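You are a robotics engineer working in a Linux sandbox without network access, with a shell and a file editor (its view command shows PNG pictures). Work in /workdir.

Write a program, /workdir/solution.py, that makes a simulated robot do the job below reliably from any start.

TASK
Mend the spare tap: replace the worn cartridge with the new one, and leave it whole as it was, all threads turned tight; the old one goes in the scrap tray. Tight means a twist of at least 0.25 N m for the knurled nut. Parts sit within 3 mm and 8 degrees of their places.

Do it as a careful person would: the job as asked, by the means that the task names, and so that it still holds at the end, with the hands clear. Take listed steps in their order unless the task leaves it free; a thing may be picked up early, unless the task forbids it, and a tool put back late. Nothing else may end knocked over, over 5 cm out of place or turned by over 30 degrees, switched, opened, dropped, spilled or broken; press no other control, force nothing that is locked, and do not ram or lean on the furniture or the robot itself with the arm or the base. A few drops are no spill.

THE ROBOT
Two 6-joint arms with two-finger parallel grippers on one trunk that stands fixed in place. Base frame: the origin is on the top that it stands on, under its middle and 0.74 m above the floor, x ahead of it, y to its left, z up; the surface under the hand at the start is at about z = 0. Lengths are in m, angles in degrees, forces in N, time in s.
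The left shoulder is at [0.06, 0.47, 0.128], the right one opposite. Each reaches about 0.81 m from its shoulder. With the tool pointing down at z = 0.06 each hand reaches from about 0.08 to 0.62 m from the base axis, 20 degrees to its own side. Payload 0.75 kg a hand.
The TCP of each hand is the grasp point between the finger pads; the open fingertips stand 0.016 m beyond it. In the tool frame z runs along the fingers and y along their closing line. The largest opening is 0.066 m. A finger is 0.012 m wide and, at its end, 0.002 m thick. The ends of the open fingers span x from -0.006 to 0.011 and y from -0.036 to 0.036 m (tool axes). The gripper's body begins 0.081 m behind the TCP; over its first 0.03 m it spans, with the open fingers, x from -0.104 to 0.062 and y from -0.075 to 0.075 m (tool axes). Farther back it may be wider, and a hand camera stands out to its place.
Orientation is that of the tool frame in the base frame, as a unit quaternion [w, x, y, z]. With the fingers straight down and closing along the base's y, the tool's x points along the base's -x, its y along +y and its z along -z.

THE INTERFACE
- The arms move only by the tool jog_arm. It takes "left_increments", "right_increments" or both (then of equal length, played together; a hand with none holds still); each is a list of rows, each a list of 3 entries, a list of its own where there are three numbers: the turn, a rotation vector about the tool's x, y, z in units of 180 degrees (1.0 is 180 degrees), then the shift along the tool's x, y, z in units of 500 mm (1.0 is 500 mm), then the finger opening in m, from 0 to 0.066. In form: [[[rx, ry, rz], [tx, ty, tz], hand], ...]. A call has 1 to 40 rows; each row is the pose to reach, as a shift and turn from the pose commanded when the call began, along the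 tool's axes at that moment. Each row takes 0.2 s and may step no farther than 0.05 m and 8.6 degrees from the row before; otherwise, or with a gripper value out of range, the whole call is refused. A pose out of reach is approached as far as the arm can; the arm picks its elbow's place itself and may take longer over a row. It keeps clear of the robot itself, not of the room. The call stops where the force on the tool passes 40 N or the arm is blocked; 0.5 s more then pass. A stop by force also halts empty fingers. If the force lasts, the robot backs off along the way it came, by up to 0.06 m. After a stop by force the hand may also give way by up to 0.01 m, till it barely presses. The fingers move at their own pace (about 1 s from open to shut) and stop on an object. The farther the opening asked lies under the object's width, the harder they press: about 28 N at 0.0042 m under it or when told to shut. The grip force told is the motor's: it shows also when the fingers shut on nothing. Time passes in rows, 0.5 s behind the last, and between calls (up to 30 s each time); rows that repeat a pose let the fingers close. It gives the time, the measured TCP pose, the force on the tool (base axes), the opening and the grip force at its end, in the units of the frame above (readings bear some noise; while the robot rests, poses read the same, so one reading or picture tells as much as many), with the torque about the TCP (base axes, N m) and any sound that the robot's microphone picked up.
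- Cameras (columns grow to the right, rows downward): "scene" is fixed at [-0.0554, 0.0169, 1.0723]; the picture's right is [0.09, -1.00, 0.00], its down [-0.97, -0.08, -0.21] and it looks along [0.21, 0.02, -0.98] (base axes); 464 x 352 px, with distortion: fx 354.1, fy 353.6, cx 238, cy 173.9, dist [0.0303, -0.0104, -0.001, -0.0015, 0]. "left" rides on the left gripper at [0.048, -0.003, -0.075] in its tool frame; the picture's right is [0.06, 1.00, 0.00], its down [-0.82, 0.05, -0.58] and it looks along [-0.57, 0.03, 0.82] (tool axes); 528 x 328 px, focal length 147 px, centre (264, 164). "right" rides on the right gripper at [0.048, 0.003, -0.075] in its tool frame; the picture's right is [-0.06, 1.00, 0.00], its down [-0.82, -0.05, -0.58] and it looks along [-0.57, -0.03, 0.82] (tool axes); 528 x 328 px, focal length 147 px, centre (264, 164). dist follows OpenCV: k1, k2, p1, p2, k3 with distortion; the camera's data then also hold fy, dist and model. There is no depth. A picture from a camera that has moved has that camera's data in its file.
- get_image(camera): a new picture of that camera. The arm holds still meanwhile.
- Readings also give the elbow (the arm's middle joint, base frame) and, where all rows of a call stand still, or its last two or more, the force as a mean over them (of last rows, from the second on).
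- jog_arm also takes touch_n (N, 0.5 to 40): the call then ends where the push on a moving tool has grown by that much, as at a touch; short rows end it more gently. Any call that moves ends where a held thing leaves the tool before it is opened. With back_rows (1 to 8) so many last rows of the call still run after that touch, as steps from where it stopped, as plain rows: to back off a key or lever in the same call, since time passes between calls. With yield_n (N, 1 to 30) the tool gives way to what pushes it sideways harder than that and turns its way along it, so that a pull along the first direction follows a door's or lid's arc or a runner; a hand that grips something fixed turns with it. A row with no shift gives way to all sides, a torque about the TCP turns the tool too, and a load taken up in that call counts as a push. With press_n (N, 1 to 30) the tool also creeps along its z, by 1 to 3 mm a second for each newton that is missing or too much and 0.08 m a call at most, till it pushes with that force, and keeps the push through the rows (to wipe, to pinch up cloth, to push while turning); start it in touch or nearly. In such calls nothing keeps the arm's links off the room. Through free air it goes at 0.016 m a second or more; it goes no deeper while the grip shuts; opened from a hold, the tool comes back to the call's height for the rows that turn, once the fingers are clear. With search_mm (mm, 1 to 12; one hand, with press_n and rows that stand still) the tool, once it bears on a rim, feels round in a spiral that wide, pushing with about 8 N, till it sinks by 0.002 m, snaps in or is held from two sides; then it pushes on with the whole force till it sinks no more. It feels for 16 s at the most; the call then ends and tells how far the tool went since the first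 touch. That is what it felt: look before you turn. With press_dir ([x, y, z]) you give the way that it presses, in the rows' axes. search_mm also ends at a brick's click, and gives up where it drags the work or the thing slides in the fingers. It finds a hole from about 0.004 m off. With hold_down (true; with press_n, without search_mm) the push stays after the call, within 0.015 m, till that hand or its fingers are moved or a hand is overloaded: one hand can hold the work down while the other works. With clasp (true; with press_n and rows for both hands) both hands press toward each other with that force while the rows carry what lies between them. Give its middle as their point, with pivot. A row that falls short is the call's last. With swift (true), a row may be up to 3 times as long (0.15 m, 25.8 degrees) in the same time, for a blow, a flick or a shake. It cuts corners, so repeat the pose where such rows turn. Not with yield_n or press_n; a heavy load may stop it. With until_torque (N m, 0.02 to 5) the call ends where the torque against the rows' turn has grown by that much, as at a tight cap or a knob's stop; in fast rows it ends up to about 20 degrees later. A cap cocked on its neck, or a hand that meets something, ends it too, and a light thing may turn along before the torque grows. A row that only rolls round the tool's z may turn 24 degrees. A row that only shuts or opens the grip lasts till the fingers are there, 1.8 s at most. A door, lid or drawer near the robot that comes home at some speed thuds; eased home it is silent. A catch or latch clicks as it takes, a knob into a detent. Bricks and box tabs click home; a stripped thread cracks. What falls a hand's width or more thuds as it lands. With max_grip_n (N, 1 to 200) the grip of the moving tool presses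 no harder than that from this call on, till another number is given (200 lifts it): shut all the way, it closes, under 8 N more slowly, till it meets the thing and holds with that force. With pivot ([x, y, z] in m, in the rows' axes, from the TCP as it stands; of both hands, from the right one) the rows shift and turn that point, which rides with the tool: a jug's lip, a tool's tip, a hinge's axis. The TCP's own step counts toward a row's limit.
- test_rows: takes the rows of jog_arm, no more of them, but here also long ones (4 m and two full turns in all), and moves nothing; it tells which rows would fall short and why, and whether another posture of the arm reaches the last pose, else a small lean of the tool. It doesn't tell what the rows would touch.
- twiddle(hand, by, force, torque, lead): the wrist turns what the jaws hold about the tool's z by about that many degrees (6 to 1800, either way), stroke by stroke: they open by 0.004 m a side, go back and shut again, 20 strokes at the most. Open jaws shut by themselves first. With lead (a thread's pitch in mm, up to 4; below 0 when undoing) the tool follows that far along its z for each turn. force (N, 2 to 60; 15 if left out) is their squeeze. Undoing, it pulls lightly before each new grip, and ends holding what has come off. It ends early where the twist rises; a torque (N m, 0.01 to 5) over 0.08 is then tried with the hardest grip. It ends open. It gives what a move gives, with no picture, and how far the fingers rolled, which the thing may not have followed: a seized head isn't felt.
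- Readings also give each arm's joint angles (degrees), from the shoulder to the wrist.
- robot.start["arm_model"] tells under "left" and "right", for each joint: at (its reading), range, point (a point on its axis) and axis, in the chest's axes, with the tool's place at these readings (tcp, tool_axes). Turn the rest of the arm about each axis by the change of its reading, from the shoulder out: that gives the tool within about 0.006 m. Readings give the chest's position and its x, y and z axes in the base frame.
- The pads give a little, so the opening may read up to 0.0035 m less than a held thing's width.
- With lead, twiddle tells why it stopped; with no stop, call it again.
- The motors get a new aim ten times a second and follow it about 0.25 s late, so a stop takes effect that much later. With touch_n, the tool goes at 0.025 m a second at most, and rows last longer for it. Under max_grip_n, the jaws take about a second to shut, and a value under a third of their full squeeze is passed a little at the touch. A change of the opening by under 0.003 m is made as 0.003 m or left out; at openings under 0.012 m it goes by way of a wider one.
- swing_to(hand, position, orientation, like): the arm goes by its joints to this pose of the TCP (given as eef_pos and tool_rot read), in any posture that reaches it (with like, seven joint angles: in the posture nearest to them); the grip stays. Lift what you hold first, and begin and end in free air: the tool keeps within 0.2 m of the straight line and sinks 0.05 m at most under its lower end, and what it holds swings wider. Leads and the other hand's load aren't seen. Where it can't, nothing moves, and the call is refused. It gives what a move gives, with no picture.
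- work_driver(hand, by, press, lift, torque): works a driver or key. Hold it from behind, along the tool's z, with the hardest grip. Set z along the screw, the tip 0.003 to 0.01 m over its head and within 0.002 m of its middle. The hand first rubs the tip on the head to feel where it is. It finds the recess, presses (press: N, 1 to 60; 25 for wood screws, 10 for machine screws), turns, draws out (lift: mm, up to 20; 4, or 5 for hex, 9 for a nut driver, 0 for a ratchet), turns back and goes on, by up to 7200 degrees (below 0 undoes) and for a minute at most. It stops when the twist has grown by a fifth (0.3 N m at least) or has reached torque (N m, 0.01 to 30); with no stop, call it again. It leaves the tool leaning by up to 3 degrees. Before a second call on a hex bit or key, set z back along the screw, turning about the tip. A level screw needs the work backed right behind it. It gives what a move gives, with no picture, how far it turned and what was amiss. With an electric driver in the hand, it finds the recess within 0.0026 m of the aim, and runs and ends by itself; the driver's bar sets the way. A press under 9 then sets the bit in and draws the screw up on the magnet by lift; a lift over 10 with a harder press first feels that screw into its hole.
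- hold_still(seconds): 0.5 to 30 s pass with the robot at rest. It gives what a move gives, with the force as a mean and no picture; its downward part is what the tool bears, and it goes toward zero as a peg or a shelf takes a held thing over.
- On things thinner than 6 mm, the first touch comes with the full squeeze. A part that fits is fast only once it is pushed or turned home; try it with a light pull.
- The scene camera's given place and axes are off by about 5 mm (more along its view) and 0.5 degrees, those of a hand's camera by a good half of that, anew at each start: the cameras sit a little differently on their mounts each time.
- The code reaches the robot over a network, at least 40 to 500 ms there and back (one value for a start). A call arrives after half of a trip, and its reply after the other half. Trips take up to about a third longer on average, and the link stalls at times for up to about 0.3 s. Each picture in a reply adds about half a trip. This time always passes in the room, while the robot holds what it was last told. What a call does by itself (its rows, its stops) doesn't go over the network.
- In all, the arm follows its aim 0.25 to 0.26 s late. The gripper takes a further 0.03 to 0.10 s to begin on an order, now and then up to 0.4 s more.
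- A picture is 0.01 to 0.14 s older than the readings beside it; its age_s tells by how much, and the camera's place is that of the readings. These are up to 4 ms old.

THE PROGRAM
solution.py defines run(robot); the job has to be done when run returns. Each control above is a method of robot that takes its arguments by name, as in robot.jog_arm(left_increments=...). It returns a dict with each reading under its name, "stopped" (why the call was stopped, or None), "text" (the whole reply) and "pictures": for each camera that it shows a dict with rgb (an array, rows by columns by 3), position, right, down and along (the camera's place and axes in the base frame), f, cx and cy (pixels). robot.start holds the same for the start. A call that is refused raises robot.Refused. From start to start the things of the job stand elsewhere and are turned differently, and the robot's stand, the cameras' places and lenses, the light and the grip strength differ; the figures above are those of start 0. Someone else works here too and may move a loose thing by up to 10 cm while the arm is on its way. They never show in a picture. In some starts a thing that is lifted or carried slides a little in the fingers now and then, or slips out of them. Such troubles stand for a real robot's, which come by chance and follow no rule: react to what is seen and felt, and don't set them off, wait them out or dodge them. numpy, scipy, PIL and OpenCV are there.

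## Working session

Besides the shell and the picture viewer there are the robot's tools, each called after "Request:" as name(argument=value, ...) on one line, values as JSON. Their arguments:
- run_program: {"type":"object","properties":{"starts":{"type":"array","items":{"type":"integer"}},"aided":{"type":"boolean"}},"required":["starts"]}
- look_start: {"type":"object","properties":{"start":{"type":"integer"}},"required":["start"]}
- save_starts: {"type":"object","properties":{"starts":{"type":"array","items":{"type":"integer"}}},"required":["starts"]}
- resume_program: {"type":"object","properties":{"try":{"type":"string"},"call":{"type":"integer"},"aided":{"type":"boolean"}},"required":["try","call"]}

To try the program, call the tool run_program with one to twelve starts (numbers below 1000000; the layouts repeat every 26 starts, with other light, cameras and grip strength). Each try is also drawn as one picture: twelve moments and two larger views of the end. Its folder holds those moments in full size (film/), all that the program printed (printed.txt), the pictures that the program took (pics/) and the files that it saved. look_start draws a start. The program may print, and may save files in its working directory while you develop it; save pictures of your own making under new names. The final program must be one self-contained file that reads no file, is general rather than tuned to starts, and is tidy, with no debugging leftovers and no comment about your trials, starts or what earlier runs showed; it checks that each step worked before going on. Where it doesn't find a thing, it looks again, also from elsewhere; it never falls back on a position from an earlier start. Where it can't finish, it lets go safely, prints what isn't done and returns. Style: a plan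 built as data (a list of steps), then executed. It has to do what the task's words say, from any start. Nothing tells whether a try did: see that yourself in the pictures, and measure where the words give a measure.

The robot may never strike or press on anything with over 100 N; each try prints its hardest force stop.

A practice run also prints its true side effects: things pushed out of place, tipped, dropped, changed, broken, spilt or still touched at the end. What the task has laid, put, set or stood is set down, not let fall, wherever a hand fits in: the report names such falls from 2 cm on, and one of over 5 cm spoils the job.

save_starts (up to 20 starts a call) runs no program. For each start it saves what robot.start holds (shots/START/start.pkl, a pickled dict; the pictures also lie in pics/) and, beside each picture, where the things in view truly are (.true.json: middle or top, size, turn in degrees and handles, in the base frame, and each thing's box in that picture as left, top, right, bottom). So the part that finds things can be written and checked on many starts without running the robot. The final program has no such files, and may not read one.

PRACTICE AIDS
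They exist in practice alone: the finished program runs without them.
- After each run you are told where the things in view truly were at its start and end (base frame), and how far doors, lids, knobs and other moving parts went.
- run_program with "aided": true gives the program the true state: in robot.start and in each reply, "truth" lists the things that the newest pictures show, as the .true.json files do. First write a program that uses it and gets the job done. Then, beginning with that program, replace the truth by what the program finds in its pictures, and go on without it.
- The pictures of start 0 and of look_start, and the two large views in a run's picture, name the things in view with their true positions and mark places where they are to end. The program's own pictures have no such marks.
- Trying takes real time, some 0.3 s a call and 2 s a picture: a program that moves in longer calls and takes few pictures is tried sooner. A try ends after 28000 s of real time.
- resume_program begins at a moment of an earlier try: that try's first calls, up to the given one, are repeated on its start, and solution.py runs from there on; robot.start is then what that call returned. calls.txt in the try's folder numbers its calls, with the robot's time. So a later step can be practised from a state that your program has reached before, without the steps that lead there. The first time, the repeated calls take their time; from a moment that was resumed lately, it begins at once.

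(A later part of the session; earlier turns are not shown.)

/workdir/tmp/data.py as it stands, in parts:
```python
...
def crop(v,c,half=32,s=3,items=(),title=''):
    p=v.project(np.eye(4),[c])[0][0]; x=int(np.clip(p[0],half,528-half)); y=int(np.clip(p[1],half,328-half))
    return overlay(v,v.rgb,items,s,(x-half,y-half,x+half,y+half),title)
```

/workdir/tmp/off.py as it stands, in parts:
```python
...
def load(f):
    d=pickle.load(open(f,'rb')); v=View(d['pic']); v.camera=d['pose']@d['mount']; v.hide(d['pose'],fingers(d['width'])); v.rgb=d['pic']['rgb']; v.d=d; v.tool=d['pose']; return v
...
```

Request:
run_program(starts=[172,173,174,175,176,177,178,179,180,181,182,183])

```text
start 172: the program ran to its end; ended at 975 s after 800 calls; force stops 0; side effects: none; picture: runs/048_start172/film.png
truly, at the start (base frame, m): spare tap middle [0.214, -0.001, 0.067], turned -60.0 degrees; new cartridge middle [0.144, 0.182, 0.041], turned -73.0 degrees; mixer handle middle [0.213, -0.002, 0.177], turned -60.0 degrees; dome cover middle [0.239, 0.014, 0.139], turned -60.0 degrees; scrap tray top [0.17, -0.226, 0.004], turned -61.0 degrees; leaflet middle [0.443, -0.007, 0.133], turned -90.0 degrees; scrap tray middle [0.17, -0.226, 0.013], turned -61.0 degrees; parts tray middle [0.17, 0.253, 0.006], turned -73.0 degrees
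truly, at the end (base frame, m): spare tap middle [0.209, 0.001, 0.067], turned -63.0 degrees; mixer handle middle [0.208, 0.002, 0.177], turned -66.0 degrees; dome cover middle [0.235, 0.015, 0.139], turned 12.0 degrees; worn cartridge middle [0.167, -0.227, 0.041], turned -62.0 degrees; scrap tray top [0.17, -0.226, 0.004], turned -61.0 degrees; napkin middle [0.373, -0.533, 0.027], its own corners [[0.411, -0.531, 0.006], [0.45, -0.594, 0.025], [0.287, -0.662, 0.007], [0.294, -0.414, 0.044]], 36% lying open; linen basket middle [0.37, -0.555, 0.033], turned -90.0 degrees; parts tray middle [0.17, 0.253, 0.006], turned -73.0 degrees; scrap tray middle [0.17, -0.226, 0.013], turned -61.0 degrees
The tap is mended.

start 173: the program ran to its end; ended at 1908 s after 1287 calls; force stops 0; side effects: none; picture: runs/048_start173/film.png
truly, at the start (base frame, m): spare tap middle [0.172, -0.018, 0.067], turned -104.0 degrees; new cartridge middle [0.12, 0.144, 0.041], turned -79.0 degrees; mixer handle middle [0.171, -0.017, 0.177], turned -104.0 degrees; dome cover middle [0.201, -0.025, 0.139], turned -104.0 degrees; scrap tray top [0.121, -0.231, 0.004], turned -101.0 degrees; scrap tray middle [0.121, -0.231, 0.013], turned -101.0 degrees; leaflet middle [0.442, 0.011, 0.133], turned -104.0 degrees; parts tray middle [0.154, 0.211, 0.006], turned -79.0 degrees; napkin middle [0.373, -0.533, 0.027], its own corners [[0.411, -0.531, 0.006], [0.45, -0.594, 0.025], [0.287, -0.662, 0.007], [0.294, -0.414, 0.044]], 36% lying open
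truly, at the end (base frame, m): spare tap middle [0.174, -0.019, 0.067], turned -105.0 degrees; mixer handle middle [0.172, -0.019, 0.177], turned -104.0 degrees; dome cover middle [0.202, -0.026, 0.139], turned -61.0 degrees; worn cartridge middle [0.125, -0.249, 0.041], turned -105.0 degrees; scrap tray top [0.121, -0.231, 0.004], turned -101.0 degrees; napkin middle [0.371, -0.538, 0.026], its own corners [[0.413, -0.541, 0.006], [0.454, -0.6, 0.025], [0.289, -0.677, 0.006], [0.296, -0.436, 0.018]], 36% lying open; linen basket middle [0.372, -0.565, 0.033], turned -88.0 degrees; parts tray middle [0.154, 0.211, 0.006], turned -79.0 degrees; scrap tray middle [0.121, -0.231, 0.013], turned -101.0 degrees; leaflet middle [0.442, 0.012, 0.133], turned -104.0 degrees
put on the knurled nut: the knurled nut has left the fingers
put on the knurled nut: the knurled nut was hemmed in
put on the knurled nut: the knurled nut was hemmed in
put on the knurled nut: the fingers met something on their way to the knurled nut
put on the knurled nut: the fingers met something on their way to the knurled nut
put on the limiter ring: the limiter ring is not as it seemed
The tap is mended.

start 174: the program ran to its end; ended at 956 s after 807 calls; force stops 0; side effects: none; picture: runs/048_start174/film.png
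truly, at the start (base frame, m): spare tap middle [0.154, -0.036, 0.067], turned -88.0 degrees; new cartridge middle [0.078, 0.166, 0.041], turned -113.0 degrees; mixer handle middle [0.153, -0.036, 0.177], turned -88.0 degrees; dome cover middle [0.183, -0.035, 0.139], turned -88.0 degrees; scrap tray top [0.137, -0.245, 0.004], turned -90.0 degrees; leaflet middle [0.442, -0.056, 0.133], turned -101.0 degrees; scrap tray middle [0.137, -0.245, 0.013], turned -90.0 degrees; napkin middle [0.372, -0.583, 0.027], its own corners [[0.411, -0.581, 0.006], [0.45, -0.644, 0.025], [0.287, -0.712, 0.007], [0.294, -0.464, 0.044]], 36% lying open; linen basket middle [0.37, -0.605, 0.033], turned -90.0 degrees; parts tray middle [0.144, 0.203, 0.006], turned -113.0 degrees
truly, at the end (base frame, m): spare tap middle [0.154, -0.036, 0.067], turned -88.0 degrees; new cartridge middle [0.183, -0.035, 0.144], turned -89.0 degrees; mixer handle middle [0.153, -0.035, 0.177], turned -89.0 degrees; knurled nut middle [0.184, -0.035, 0.135], turned -26.0 degrees; dome cover middle [0.184, -0.035, 0.139], turned -42.0 degrees; worn cartridge middle [0.132, -0.25, 0.041], turned -93.0 degrees; scrap tray top [0.137, -0.245, 0.004], turned -90.0 degrees; napkin middle [0.372, -0.583, 0.027], its own corners [[0.411, -0.581, 0.006], [0.45, -0.644, 0.025], [0.287, -0.712, 0.007], [0.294, -0.464, 0.044]], 36% lying open; scrap tray middle [0.137, -0.245, 0.013], turned -90.0 degrees; linen basket middle [0.37, -0.605, 0.033], turned -90.0 degrees; parts tray middle [0.144, 0.203, 0.006], turned -113.0 degrees; leaflet middle [0.442, -0.056, 0.133], turned -101.0 degrees
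The tap is mended.

start 175: the program ran to its end; ended at 1264 s after 829 calls; force stops 0; side effects: none; picture: runs/048_start175/film.png
truly, at the start (base frame, m): spare tap middle [0.155, -0.127, 0.067], turned -99.0 degrees; new cartridge middle [0.115, 0.088, 0.041], turned -94.0 degrees; mixer handle middle [0.154, -0.127, 0.177], turned -99.0 degrees; dome cover middle [0.184, -0.132, 0.139], turned -99.0 degrees; scrap tray top [0.136, -0.318, 0.004], turned -129.0 degrees; napkin middle [0.373, -0.633, 0.027], its own corners [[0.411, -0.631, 0.006], [0.45, -0.694, 0.025], [0.287, -0.762, 0.007], [0.294, -0.514, 0.044]], 36% lying open; linen basket middle [0.37, -0.655, 0.033], turned -90.0 degrees; scrap tray middle [0.136, -0.318, 0.013], turned -129.0 degrees
truly, at the end (base frame, m): spare tap middle [0.155, -0.127, 0.067], turned -99.0 degrees; new cartridge middle [0.183, -0.131, 0.144], turned -97.0 degrees; thrust washer middle [0.184, -0.131, 0.143], turned -99.0 degrees; limiter ring middle [0.184, -0.131, 0.152], turned -99.0 degrees; mixer handle middle [0.154, -0.128, 0.177], turned -97.0 degrees; knurled nut middle [0.184, -0.132, 0.135], turned -56.0 degrees; dome cover middle [0.184, -0.132, 0.139], turned 29.0 degrees; worn cartridge middle [0.143, -0.311, 0.041], turned -107.0 degrees; scrap tray top [0.136, -0.318, 0.004], turned -129.0 degrees; scrap tray middle [0.136, -0.318, 0.013], turned -129.0 degrees; napkin middle [0.373, -0.633, 0.027], its own corners [[0.411, -0.631, 0.006], [0.45, -0.694, 0.025], [0.287, -0.762, 0.007], [0.294, -0.514, 0.044]], 36% lying open; linen basket middle [0.37, -0.655, 0.033], turned -90.0 degrees; parts tray middle [0.165, 0.145, 0.006], turned -94.0 degrees; leaflet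 middle [0.444, -0.079, 0.133], turned -81.0 degrees
put on the dome cover: the dome cover is not as it seemed
The tap is mended.

start 176: the program ran to its end; ended at 986 s after 902 calls; force stops 0; side effects: none; picture: runs/048_start176/film.png
truly, at the start (base frame, m): spare tap middle [0.209, -0.012, 0.067], turned -115.0 degrees; new cartridge middle [0.074, 0.166, 0.041], turned -91.0 degrees; mixer handle middle [0.208, -0.011, 0.177], turned -115.0 degrees; dome cover middle [0.236, -0.024, 0.139], turned -115.0 degrees; scrap tray top [0.133, -0.225, 0.004], turned -118.0 degrees; leaflet middle [0.45, -0.029, 0.133], turned -89.0 degrees; scrap tray middle [0.133, -0.225, 0.013], turned -118.0 degrees; napkin middle [0.372, -0.533, 0.027], its own corners [[0.411, -0.531, 0.006], [0.45, -0.594, 0.025], [0.287, -0.662, 0.007], [0.294, -0.414, 0.044]], 36% lying open; linen basket middle [0.37, -0.555, 0.033], turned -90.0 degrees; parts tray middle [0.122, 0.225, 0.006], turned -91.0 degrees
truly, at the end (base frame, m): spare tap middle [0.209, -0.012, 0.067], turned -115.0 degrees; new cartridge middle [0.235, -0.025, 0.144], turned -114.0 degrees; mixer handle middle [0.208, -0.012, 0.177], turned -114.0 degrees; dome cover middle [0.236, -0.025, 0.139], turned -115.0 degrees; worn cartridge middle [0.131, -0.225, 0.041], turned -111.0 degrees; scrap tray top [0.133, -0.225, 0.004], turned -118.0 degrees; napkin middle [0.372, -0.533, 0.027], its own corners [[0.411, -0.531, 0.006], [0.45, -0.594, 0.025], [0.287, -0.662, 0.007], [0.294, -0.414, 0.044]], 36% lying open; linen basket middle [0.37, -0.555, 0.033], turned -90.0 degrees; scrap tray middle [0.133, -0.225, 0.013], turned -118.0 degrees; parts tray middle [0.122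, 0.225, 0.006], turned -91.0 degrees; leaflet middle [0.45, -0.029, 0.133], turned -89.0 degrees
take off the thrust washer: the thrust washer has left the fingers
put on the thrust washer: the thrust washer has left the fingers
put on the limiter ring: the limiter ring has left the fingers
The tap is mended.

start 177: the program ran to its end; ended at 1021 s after 811 calls; force stops 0; side effects: none; picture: runs/048_start177/film.png
truly, at the start (base frame, m): spare tap middle [0.216, -0.004, 0.067], turned -75.0 degrees; new cartridge middle [0.101, 0.183, 0.041], turned -93.0 degrees; mixer handle middle [0.215, -0.004, 0.177], turned -75.0 degrees; dome cover middle [0.245, 0.004, 0.139], turned -75.0 degrees; scrap tray top [0.146, -0.182, 0.004], turned -83.0 degrees; leaflet middle [0.453, 0.008, 0.133], turned -87.0 degrees; scrap tray middle [0.146, -0.182, 0.013], turned -83.0 degrees; parts tray middle [0.15, 0.241, 0.006], turned -93.0 degrees
truly, at the end (base frame, m): spare tap middle [0.218, -0.002, 0.067], turned -73.0 degrees; mixer handle middle [0.216, -0.001, 0.177], turned -75.0 degrees; dome cover middle [0.246, 0.006, 0.139], turned -90.0 degrees; worn cartridge middle [0.142, -0.187, 0.041], turned -75.0 degrees; scrap tray top [0.146, -0.182, 0.004], turned -83.0 degrees; napkin middle [0.373, -0.533, 0.027], its own corners [[0.411, -0.531, 0.006], [0.45, -0.594, 0.025], [0.287, -0.662, 0.007], [0.294, -0.414, 0.044]], 36% lying open; linen basket middle [0.37, -0.555, 0.033], turned -90.0 degrees; parts tray middle [0.15, 0.241, 0.006], turned -93.0 degrees; scrap tray middle [0.146, -0.182, 0.013], turned -83.0 degrees
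The tap is mended.

start 178: the program ran to its end; ended at 930 s after 812 calls; force stops 0; side effects: none; picture: runs/048_start178/film.png
truly, at the start (base frame, m): spare tap middle [0.204, -0.037, 0.067], turned -77.0 degrees; new cartridge middle [0.116, 0.189, 0.041], turned -106.0 degrees; mixer handle middle [0.203, -0.037, 0.177], turned -77.0 degrees; dome cover middle [0.233, -0.03, 0.139], turned -77.0 degrees; scrap tray top [0.133, -0.24, 0.004], turned -104.0 degrees; scrap tray middle [0.133, -0.24, 0.013], turned -104.0 degrees; leaflet middle [0.434, -0.024, 0.133], turned -93.0 degrees; parts tray middle [0.176, 0.234, 0.006], turned -106.0 degrees; napkin middle [0.372, -0.533, 0.027], its own corners [[0.411, -0.531, 0.006], [0.45, -0.594, 0.025], [0.287, -0.662, 0.007], [0.294, -0.414, 0.044]], 36% lying open
truly, at the end (base frame, m): spare tap middle [0.205, -0.037, 0.067], turned -78.0 degrees; new cartridge middle [0.233, -0.032, 0.144], turned -78.0 degrees; limiter ring middle [0.233, -0.032, 0.152], turned -77.0 degrees; mixer handle middle [0.204, -0.038, 0.177], turned -78.0 degrees; knurled nut middle [0.234, -0.031, 0.135], turned -54.0 degrees; dome cover middle [0.234, -0.031, 0.139], turned -78.0 degrees; worn cartridge middle [0.128, -0.238, 0.041], turned -72.0 degrees; scrap tray top [0.133, -0.24, 0.004], turned -104.0 degrees; napkin middle [0.372, -0.533, 0.027], its own corners [[0.411, -0.531, 0.006], [0.45, -0.594, 0.025], [0.287, -0.662, 0.007], [0.294, -0.414, 0.044]], 36% lying open; linen basket middle [0.37, -0.555, 0.033], turned -90.0 degrees; parts tray middle [0.176, 0.234, 0.006], turned -106.0 degrees; scrap tray middle [0.133, -0.24, 0.013], turned -104.0 degrees; leaflet middle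 [0.434, -0.024, 0.133], turned -93.0 degrees
The tap is mended.

start 179: the program ran to its end; ended at 969 s after 821 calls; force stops 0; side effects: none; picture: runs/048_start179/film.png
truly, at the start (base frame, m): spare tap middle [0.227, 0.028, 0.067], turned -84.0 degrees; new cartridge middle [0.126, 0.178, 0.041], turned -88.0 degrees; mixer handle middle [0.226, 0.028, 0.177], turned -84.0 degrees; dome cover middle [0.257, 0.031, 0.139], turned -84.0 degrees; scrap tray top [0.144, -0.208, 0.004], turned -99.0 degrees; leaflet middle [0.453, -0.01, 0.133], turned -90.0 degrees; parts tray middle [0.17, 0.24, 0.006], turned -88.0 degrees; scrap tray middle [0.144, -0.208, 0.013], turned -99.0 degrees
truly, at the end (base frame, m): spare tap middle [0.227, 0.028, 0.067], turned -84.0 degrees; mixer handle middle [0.226, 0.028, 0.177], turned -85.0 degrees; dome cover middle [0.257, 0.031, 0.139], turned -83.0 degrees; worn cartridge middle [0.145, -0.211, 0.041], turned -80.0 degrees; scrap tray top [0.144, -0.208, 0.004], turned -99.0 degrees; napkin middle [0.372, -0.533, 0.027], its own corners [[0.411, -0.531, 0.006], [0.45, -0.594, 0.025], [0.287, -0.662, 0.007], [0.294, -0.414, 0.044]], 36% lying open; linen basket middle [0.37, -0.555, 0.033], turned -90.0 degrees; parts tray middle [0.17, 0.24, 0.006], turned -88.0 degrees; scrap tray middle [0.144, -0.208, 0.013], turned -99.0 degrees
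The tap is mended.

start 180: the program ran to its end; ended at 1087 s after 809 calls; force stops 0; side effects: none; picture: runs/048_start180/film.png
truly, at the start (base frame, m): spare tap middle [0.225, -0.04, 0.067], turned -80.0 degrees; new cartridge middle [0.078, 0.164, 0.041], turned -108.0 degrees; mixer handle middle [0.224, -0.041, 0.177], turned -80.0 degrees; dome cover middle [0.255, -0.035, 0.139], turned -80.0 degrees; scrap tray top [0.139, -0.224, 0.004], turned -77.0 degrees; scrap tray middle [0.139, -0.224, 0.013], turned -77.0 degrees; leaflet middle [0.454, 0.012, 0.133], turned -87.0 degrees; napkin middle [0.372, -0.533, 0.027], its own corners [[0.411, -0.531, 0.006], [0.45, -0.594, 0.025], [0.287, -0.662, 0.007], [0.294, -0.414, 0.044]], 36% lying open; parts tray middle [0.14, 0.208, 0.006], turned -108.0 degrees
truly, at the end (base frame, m): spare tap middle [0.226, -0.041, 0.067], turned -80.0 degrees; new cartridge middle [0.253, -0.036, 0.144], turned -80.0 degrees; thrust washer middle [0.254, -0.035, 0.143], turned -80.0 degrees; limiter ring middle [0.254, -0.036, 0.152], turned -80.0 degrees; mixer handle middle [0.224, -0.041, 0.177], turned -80.0 degrees; knurled nut middle [0.255, -0.035, 0.135], turned -38.0 degrees; dome cover middle [0.255, -0.035, 0.139], turned -79.0 degrees; worn cartridge middle [0.136, -0.219, 0.041], turned -73.0 degrees; scrap tray top [0.139, -0.224, 0.004], turned -77.0 degrees; napkin middle [0.372, -0.533, 0.027], its own corners [[0.411, -0.531, 0.006], [0.45, -0.594, 0.025], [0.287, -0.662, 0.007], [0.294, -0.414, 0.044]], 36% lying open; linen basket middle [0.37, -0.555, 0.033], turned -90.0 degrees; scrap tray middle [0.139, -0.224, 0.013], turned -77.0 degrees; parts tray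 middle [0.14, 0.208, 0.006], turned -108.0 degrees
The tap is mended.

start 181: the program ran to its end; ended at 1029 s after 842 calls; force stops 0; side effects: none; picture: runs/048_start181/film.png
truly, at the start (base frame, m): spare tap middle [0.181, -0.03, 0.067], turned -94.0 degrees; new cartridge middle [0.093, 0.196, 0.041], turned -90.0 degrees; mixer handle middle [0.18, -0.03, 0.177], turned -94.0 degrees; dome cover middle [0.21, -0.032, 0.139], turned -94.0 degrees; scrap tray top [0.145, -0.202, 0.004], turned -100.0 degrees; scrap tray middle [0.145, -0.202, 0.013], turned -100.0 degrees; napkin middle [0.372, -0.533, 0.027], its own corners [[0.411, -0.531, 0.006], [0.45, -0.594, 0.025], [0.287, -0.662, 0.007], [0.294, -0.414, 0.044]], 36% lying open; leaflet middle [0.435, 0.013, 0.133], turned -96.0 degrees; linen basket middle [0.37, -0.555, 0.033], turned -90.0 degrees; parts tray middle [0.139, 0.256, 0.006], turned -90.0 degrees
truly, at the end (base frame, m): spare tap middle [0.181, -0.03, 0.067], turned -94.0 degrees; new cartridge middle [0.21, -0.032, 0.144], turned -94.0 degrees; limiter ring middle [0.21, -0.032, 0.152], turned -93.0 degrees; mixer handle middle [0.18, -0.03, 0.177], turned -94.0 degrees; dome cover middle [0.21, -0.032, 0.139], turned -94.0 degrees; worn cartridge middle [0.141, -0.191, 0.041], turned -91.0 degrees; scrap tray top [0.145, -0.202, 0.004], turned -100.0 degrees; napkin middle [0.372, -0.533, 0.027], its own corners [[0.411, -0.531, 0.006], [0.45, -0.594, 0.025], [0.287, -0.662, 0.007], [0.294, -0.414, 0.044]], 36% lying open; linen basket middle [0.37, -0.555, 0.033], turned -90.0 degrees; parts tray middle [0.139, 0.256, 0.006], turned -90.0 degrees; scrap tray middle [0.145, -0.202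, 0.013], turned -100.0 degrees; leaflet middle [0.435, 0.013, 0.133], turned -96.0 degrees
The tap is mended.

start 182: the program ran to its end; ended at 1173 s after 806 calls; force stops 0; side effects: none; picture: runs/048_start182/film.png
truly, at the start (base frame, m): spare tap middle [0.225, -0.034, 0.067], turned -106.0 degrees; new cartridge middle [0.124, 0.138, 0.041], turned -79.0 degrees; mixer handle middle [0.224, -0.034, 0.177], turned -106.0 degrees; dome cover middle [0.254, -0.043, 0.139], turned -106.0 degrees; scrap tray top [0.131, -0.227, 0.004], turned -89.0 degrees; scrap tray middle [0.131, -0.227, 0.013], turned -89.0 degrees; napkin middle [0.372, -0.533, 0.027], its own corners [[0.411, -0.531, 0.006], [0.45, -0.594, 0.025], [0.287, -0.662, 0.007], [0.294, -0.414, 0.044]], 36% lying open; leaflet middle [0.457, 0.027, 0.133], turned -86.0 degrees; linen basket middle [0.37, -0.555, 0.033], turned -90.0 degrees; parts tray middle [0.158, 0.206, 0.006], turned -79.0 degrees
truly, at the end (base frame, m): spare tap middle [0.225, -0.035, 0.067], turned -107.0 degrees; new cartridge middle [0.253, -0.042, 0.144], turned -106.0 degrees; mixer handle middle [0.224, -0.034, 0.177], turned -106.0 degrees; dome cover middle [0.254, -0.043, 0.139], turned -105.0 degrees; worn cartridge middle [0.13, -0.221, 0.041], turned -96.0 degrees; scrap tray top [0.131, -0.227, 0.004], turned -89.0 degrees; napkin middle [0.372, -0.533, 0.027], its own corners [[0.411, -0.531, 0.006], [0.45, -0.594, 0.025], [0.287, -0.662, 0.007], [0.294, -0.414, 0.044]], 36% lying open; linen basket middle [0.37, -0.555, 0.033], turned -90.0 degrees; parts tray middle [0.158, 0.206, 0.006], turned -79.0 degrees; scrap tray middle [0.131, -0.227, 0.013], turned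 -89.0 degrees; leaflet middle [0.457, 0.027, 0.133], turned -86.0 degrees
put on the knurled nut: the knurled nut is not as it seemed
The tap is mended.

start 183: the program ran to its end; ended at 989 s after 865 calls; force stops 0; side effects: none; picture: runs/048_start183/film.png
truly, at the start (base frame, m): spare tap middle [0.207, -0.062, 0.067], turned -105.0 degrees; new cartridge middle [0.128, 0.138, 0.041], turned -76.0 degrees; mixer handle middle [0.205, -0.062, 0.177], turned -105.0 degrees; dome cover middle [0.235, -0.07, 0.139], turned -105.0 degrees; scrap tray top [0.175, -0.256, 0.004], turned -83.0 degrees; scrap tray middle [0.175, -0.256, 0.013], turned -83.0 degrees; leaflet middle [0.449, -0.065, 0.133], turned -85.0 degrees; napkin middle [0.373, -0.583, 0.027], its own corners [[0.411, -0.581, 0.006], [0.45, -0.644, 0.025], [0.287, -0.712, 0.007], [0.294, -0.464, 0.044]], 36% lying open; linen basket middle [0.37, -0.605, 0.033], turned -90.0 degrees; parts tray middle [0.159, 0.207, 0.006], turned -76.0 degrees
truly, at the end (base frame, m): spare tap middle [0.207, -0.063, 0.067], turned -105.0 degrees; new cartridge middle [0.234, -0.07, 0.144], turned -104.0 degrees; thrust washer middle [0.236, -0.069, 0.143], turned -105.0 degrees; mixer handle middle [0.205, -0.062, 0.177], turned -104.0 degrees; dome cover middle [0.235, -0.07, 0.139], turned -59.0 degrees; worn cartridge middle [0.176, -0.252, 0.041], turned -108.0 degrees; scrap tray top [0.175, -0.256, 0.004], turned -83.0 degrees; napkin middle [0.373, -0.583, 0.027], its own corners [[0.411, -0.581, 0.006], [0.45, -0.644, 0.025], [0.287, -0.712, 0.007], [0.294, -0.464, 0.044]], 36% lying open; scrap tray middle [0.175, -0.256, 0.013], turned -83.0 degrees; linen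 basket middle [0.37, -0.605, 0.033], turned -90.0 degrees; parts tray middle [0.159, 0.207, 0.006], turned -76.0 degrees; leaflet middle [0.449, -0.065, 0.133], turned -85.0 degrees
The tap is mended.
```

```bash
cd /workdir && python3 - <<'E'
from PIL import Image, ImageDraw
import glob
W=Image.new('RGB',(4*440,3*335))
for k,s in enumerate(range(172,184)):
    im=Image.open(f'runs/048_start{s}/film.png').convert('RGB').crop((56,600,584,1000)).resize((440,335)); ImageDraw.Draw(im).text((4,4),str(s),fill=(0,255,255)); W.paste(im,(k%4*440,k//4*335))
W.save('tmp/ends.png')
import json,numpy as np
rows=[]
for s,c in (176,(.236,-.025)),(173,(.202,-.026)):
    L=[]
    for f in sorted(glob.glob(f'runs/048_start{s}/pics/*_right.png'),key=lambda f:int(f.split('/')[-1].split('_')[0])):
        j=json.load(open(f[:-4]+'.json')); p=np.array([*c,.14])-j['position']; d=p@j['along']
        if np.linalg.norm(p)<.2 and d>0:
            x,y=j['cx']+j['f']*p@j['right']/d,j['cy']+j['f']*p@j['down']/d
            im=Image.open(f).convert('RGB').crop((int(x-42),int(y-42),int(x+42),int(y+42))).resize((168,168),Image.BICUBIC); ImageDraw.Draw(im).text((3,3),f'{s}:'+f.split('/')[-1][:-10],fill=(0,255,255)); L.append(im)
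    rows+=L[-30:]+[None]*(30-len(L[-30:]))
W=Image.new('RGB',(1680,168*6))
for k,im in enumerate(rows):
    if im: W.paste(im,(k%10*168,k//10*168))
W.save('tmp/stages.png')
E
cmp solution.py solution_048.py && cmp solution.py runs/048_start183/solution.py && echo same
```

```text
same
```

View /workdir/tmp/ends.png

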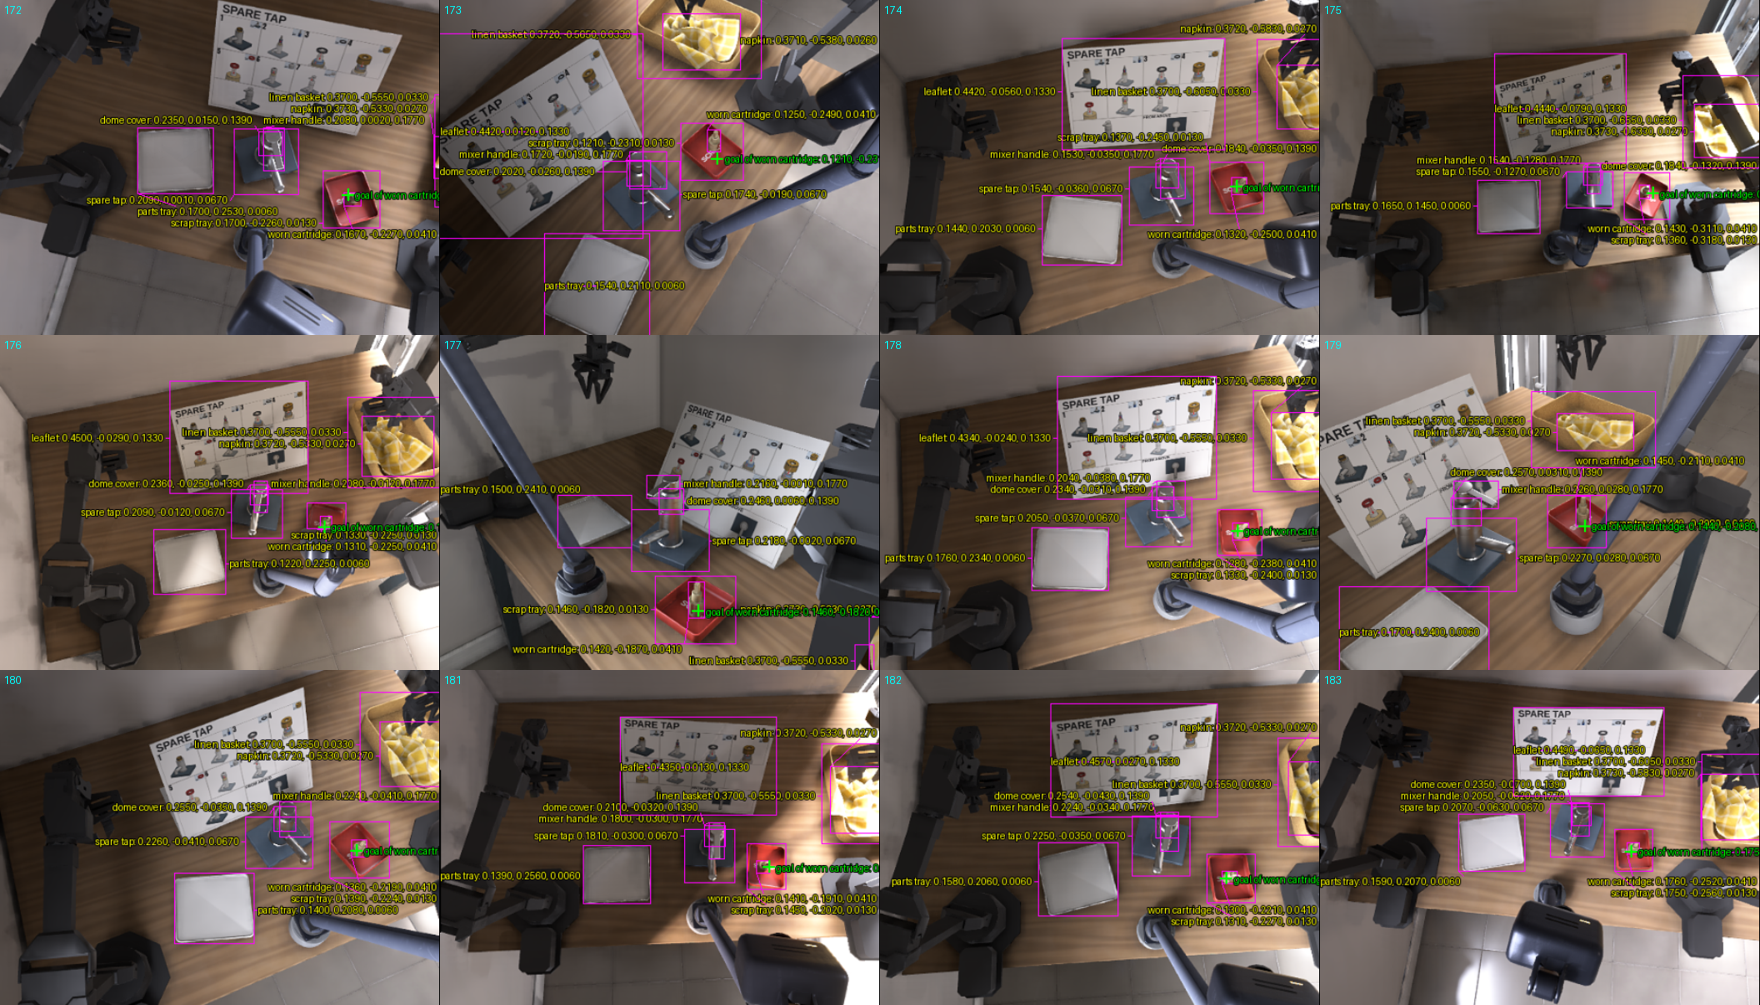

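View /workdir/tmp/stages.png

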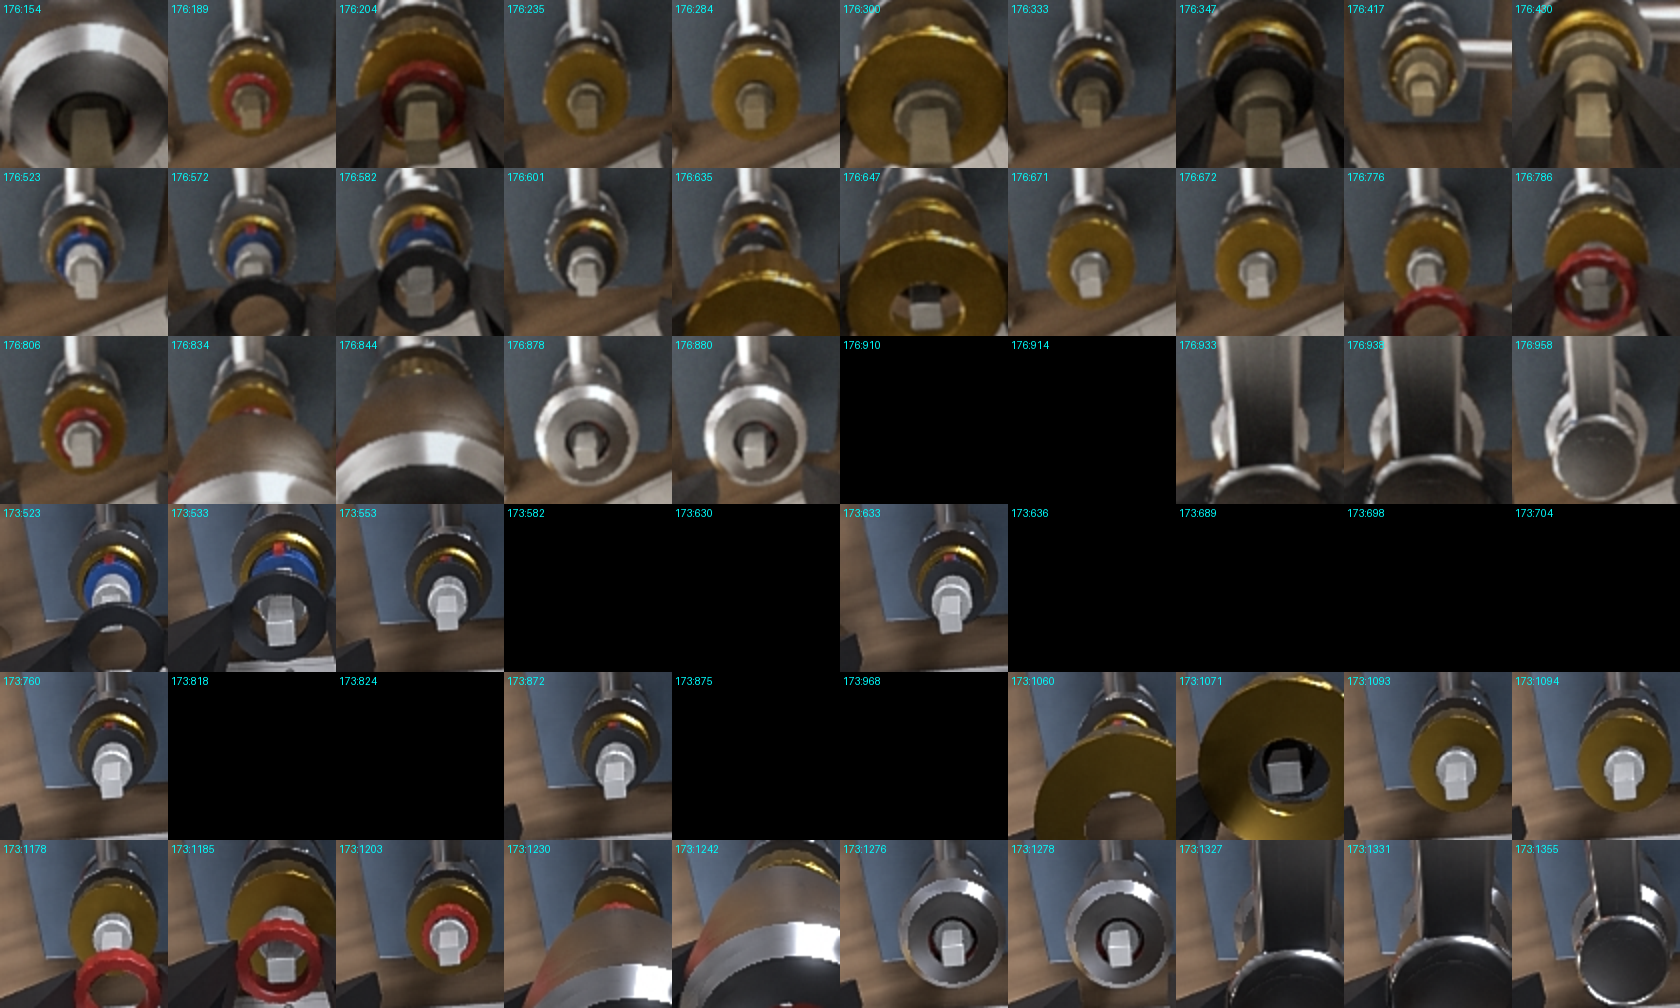

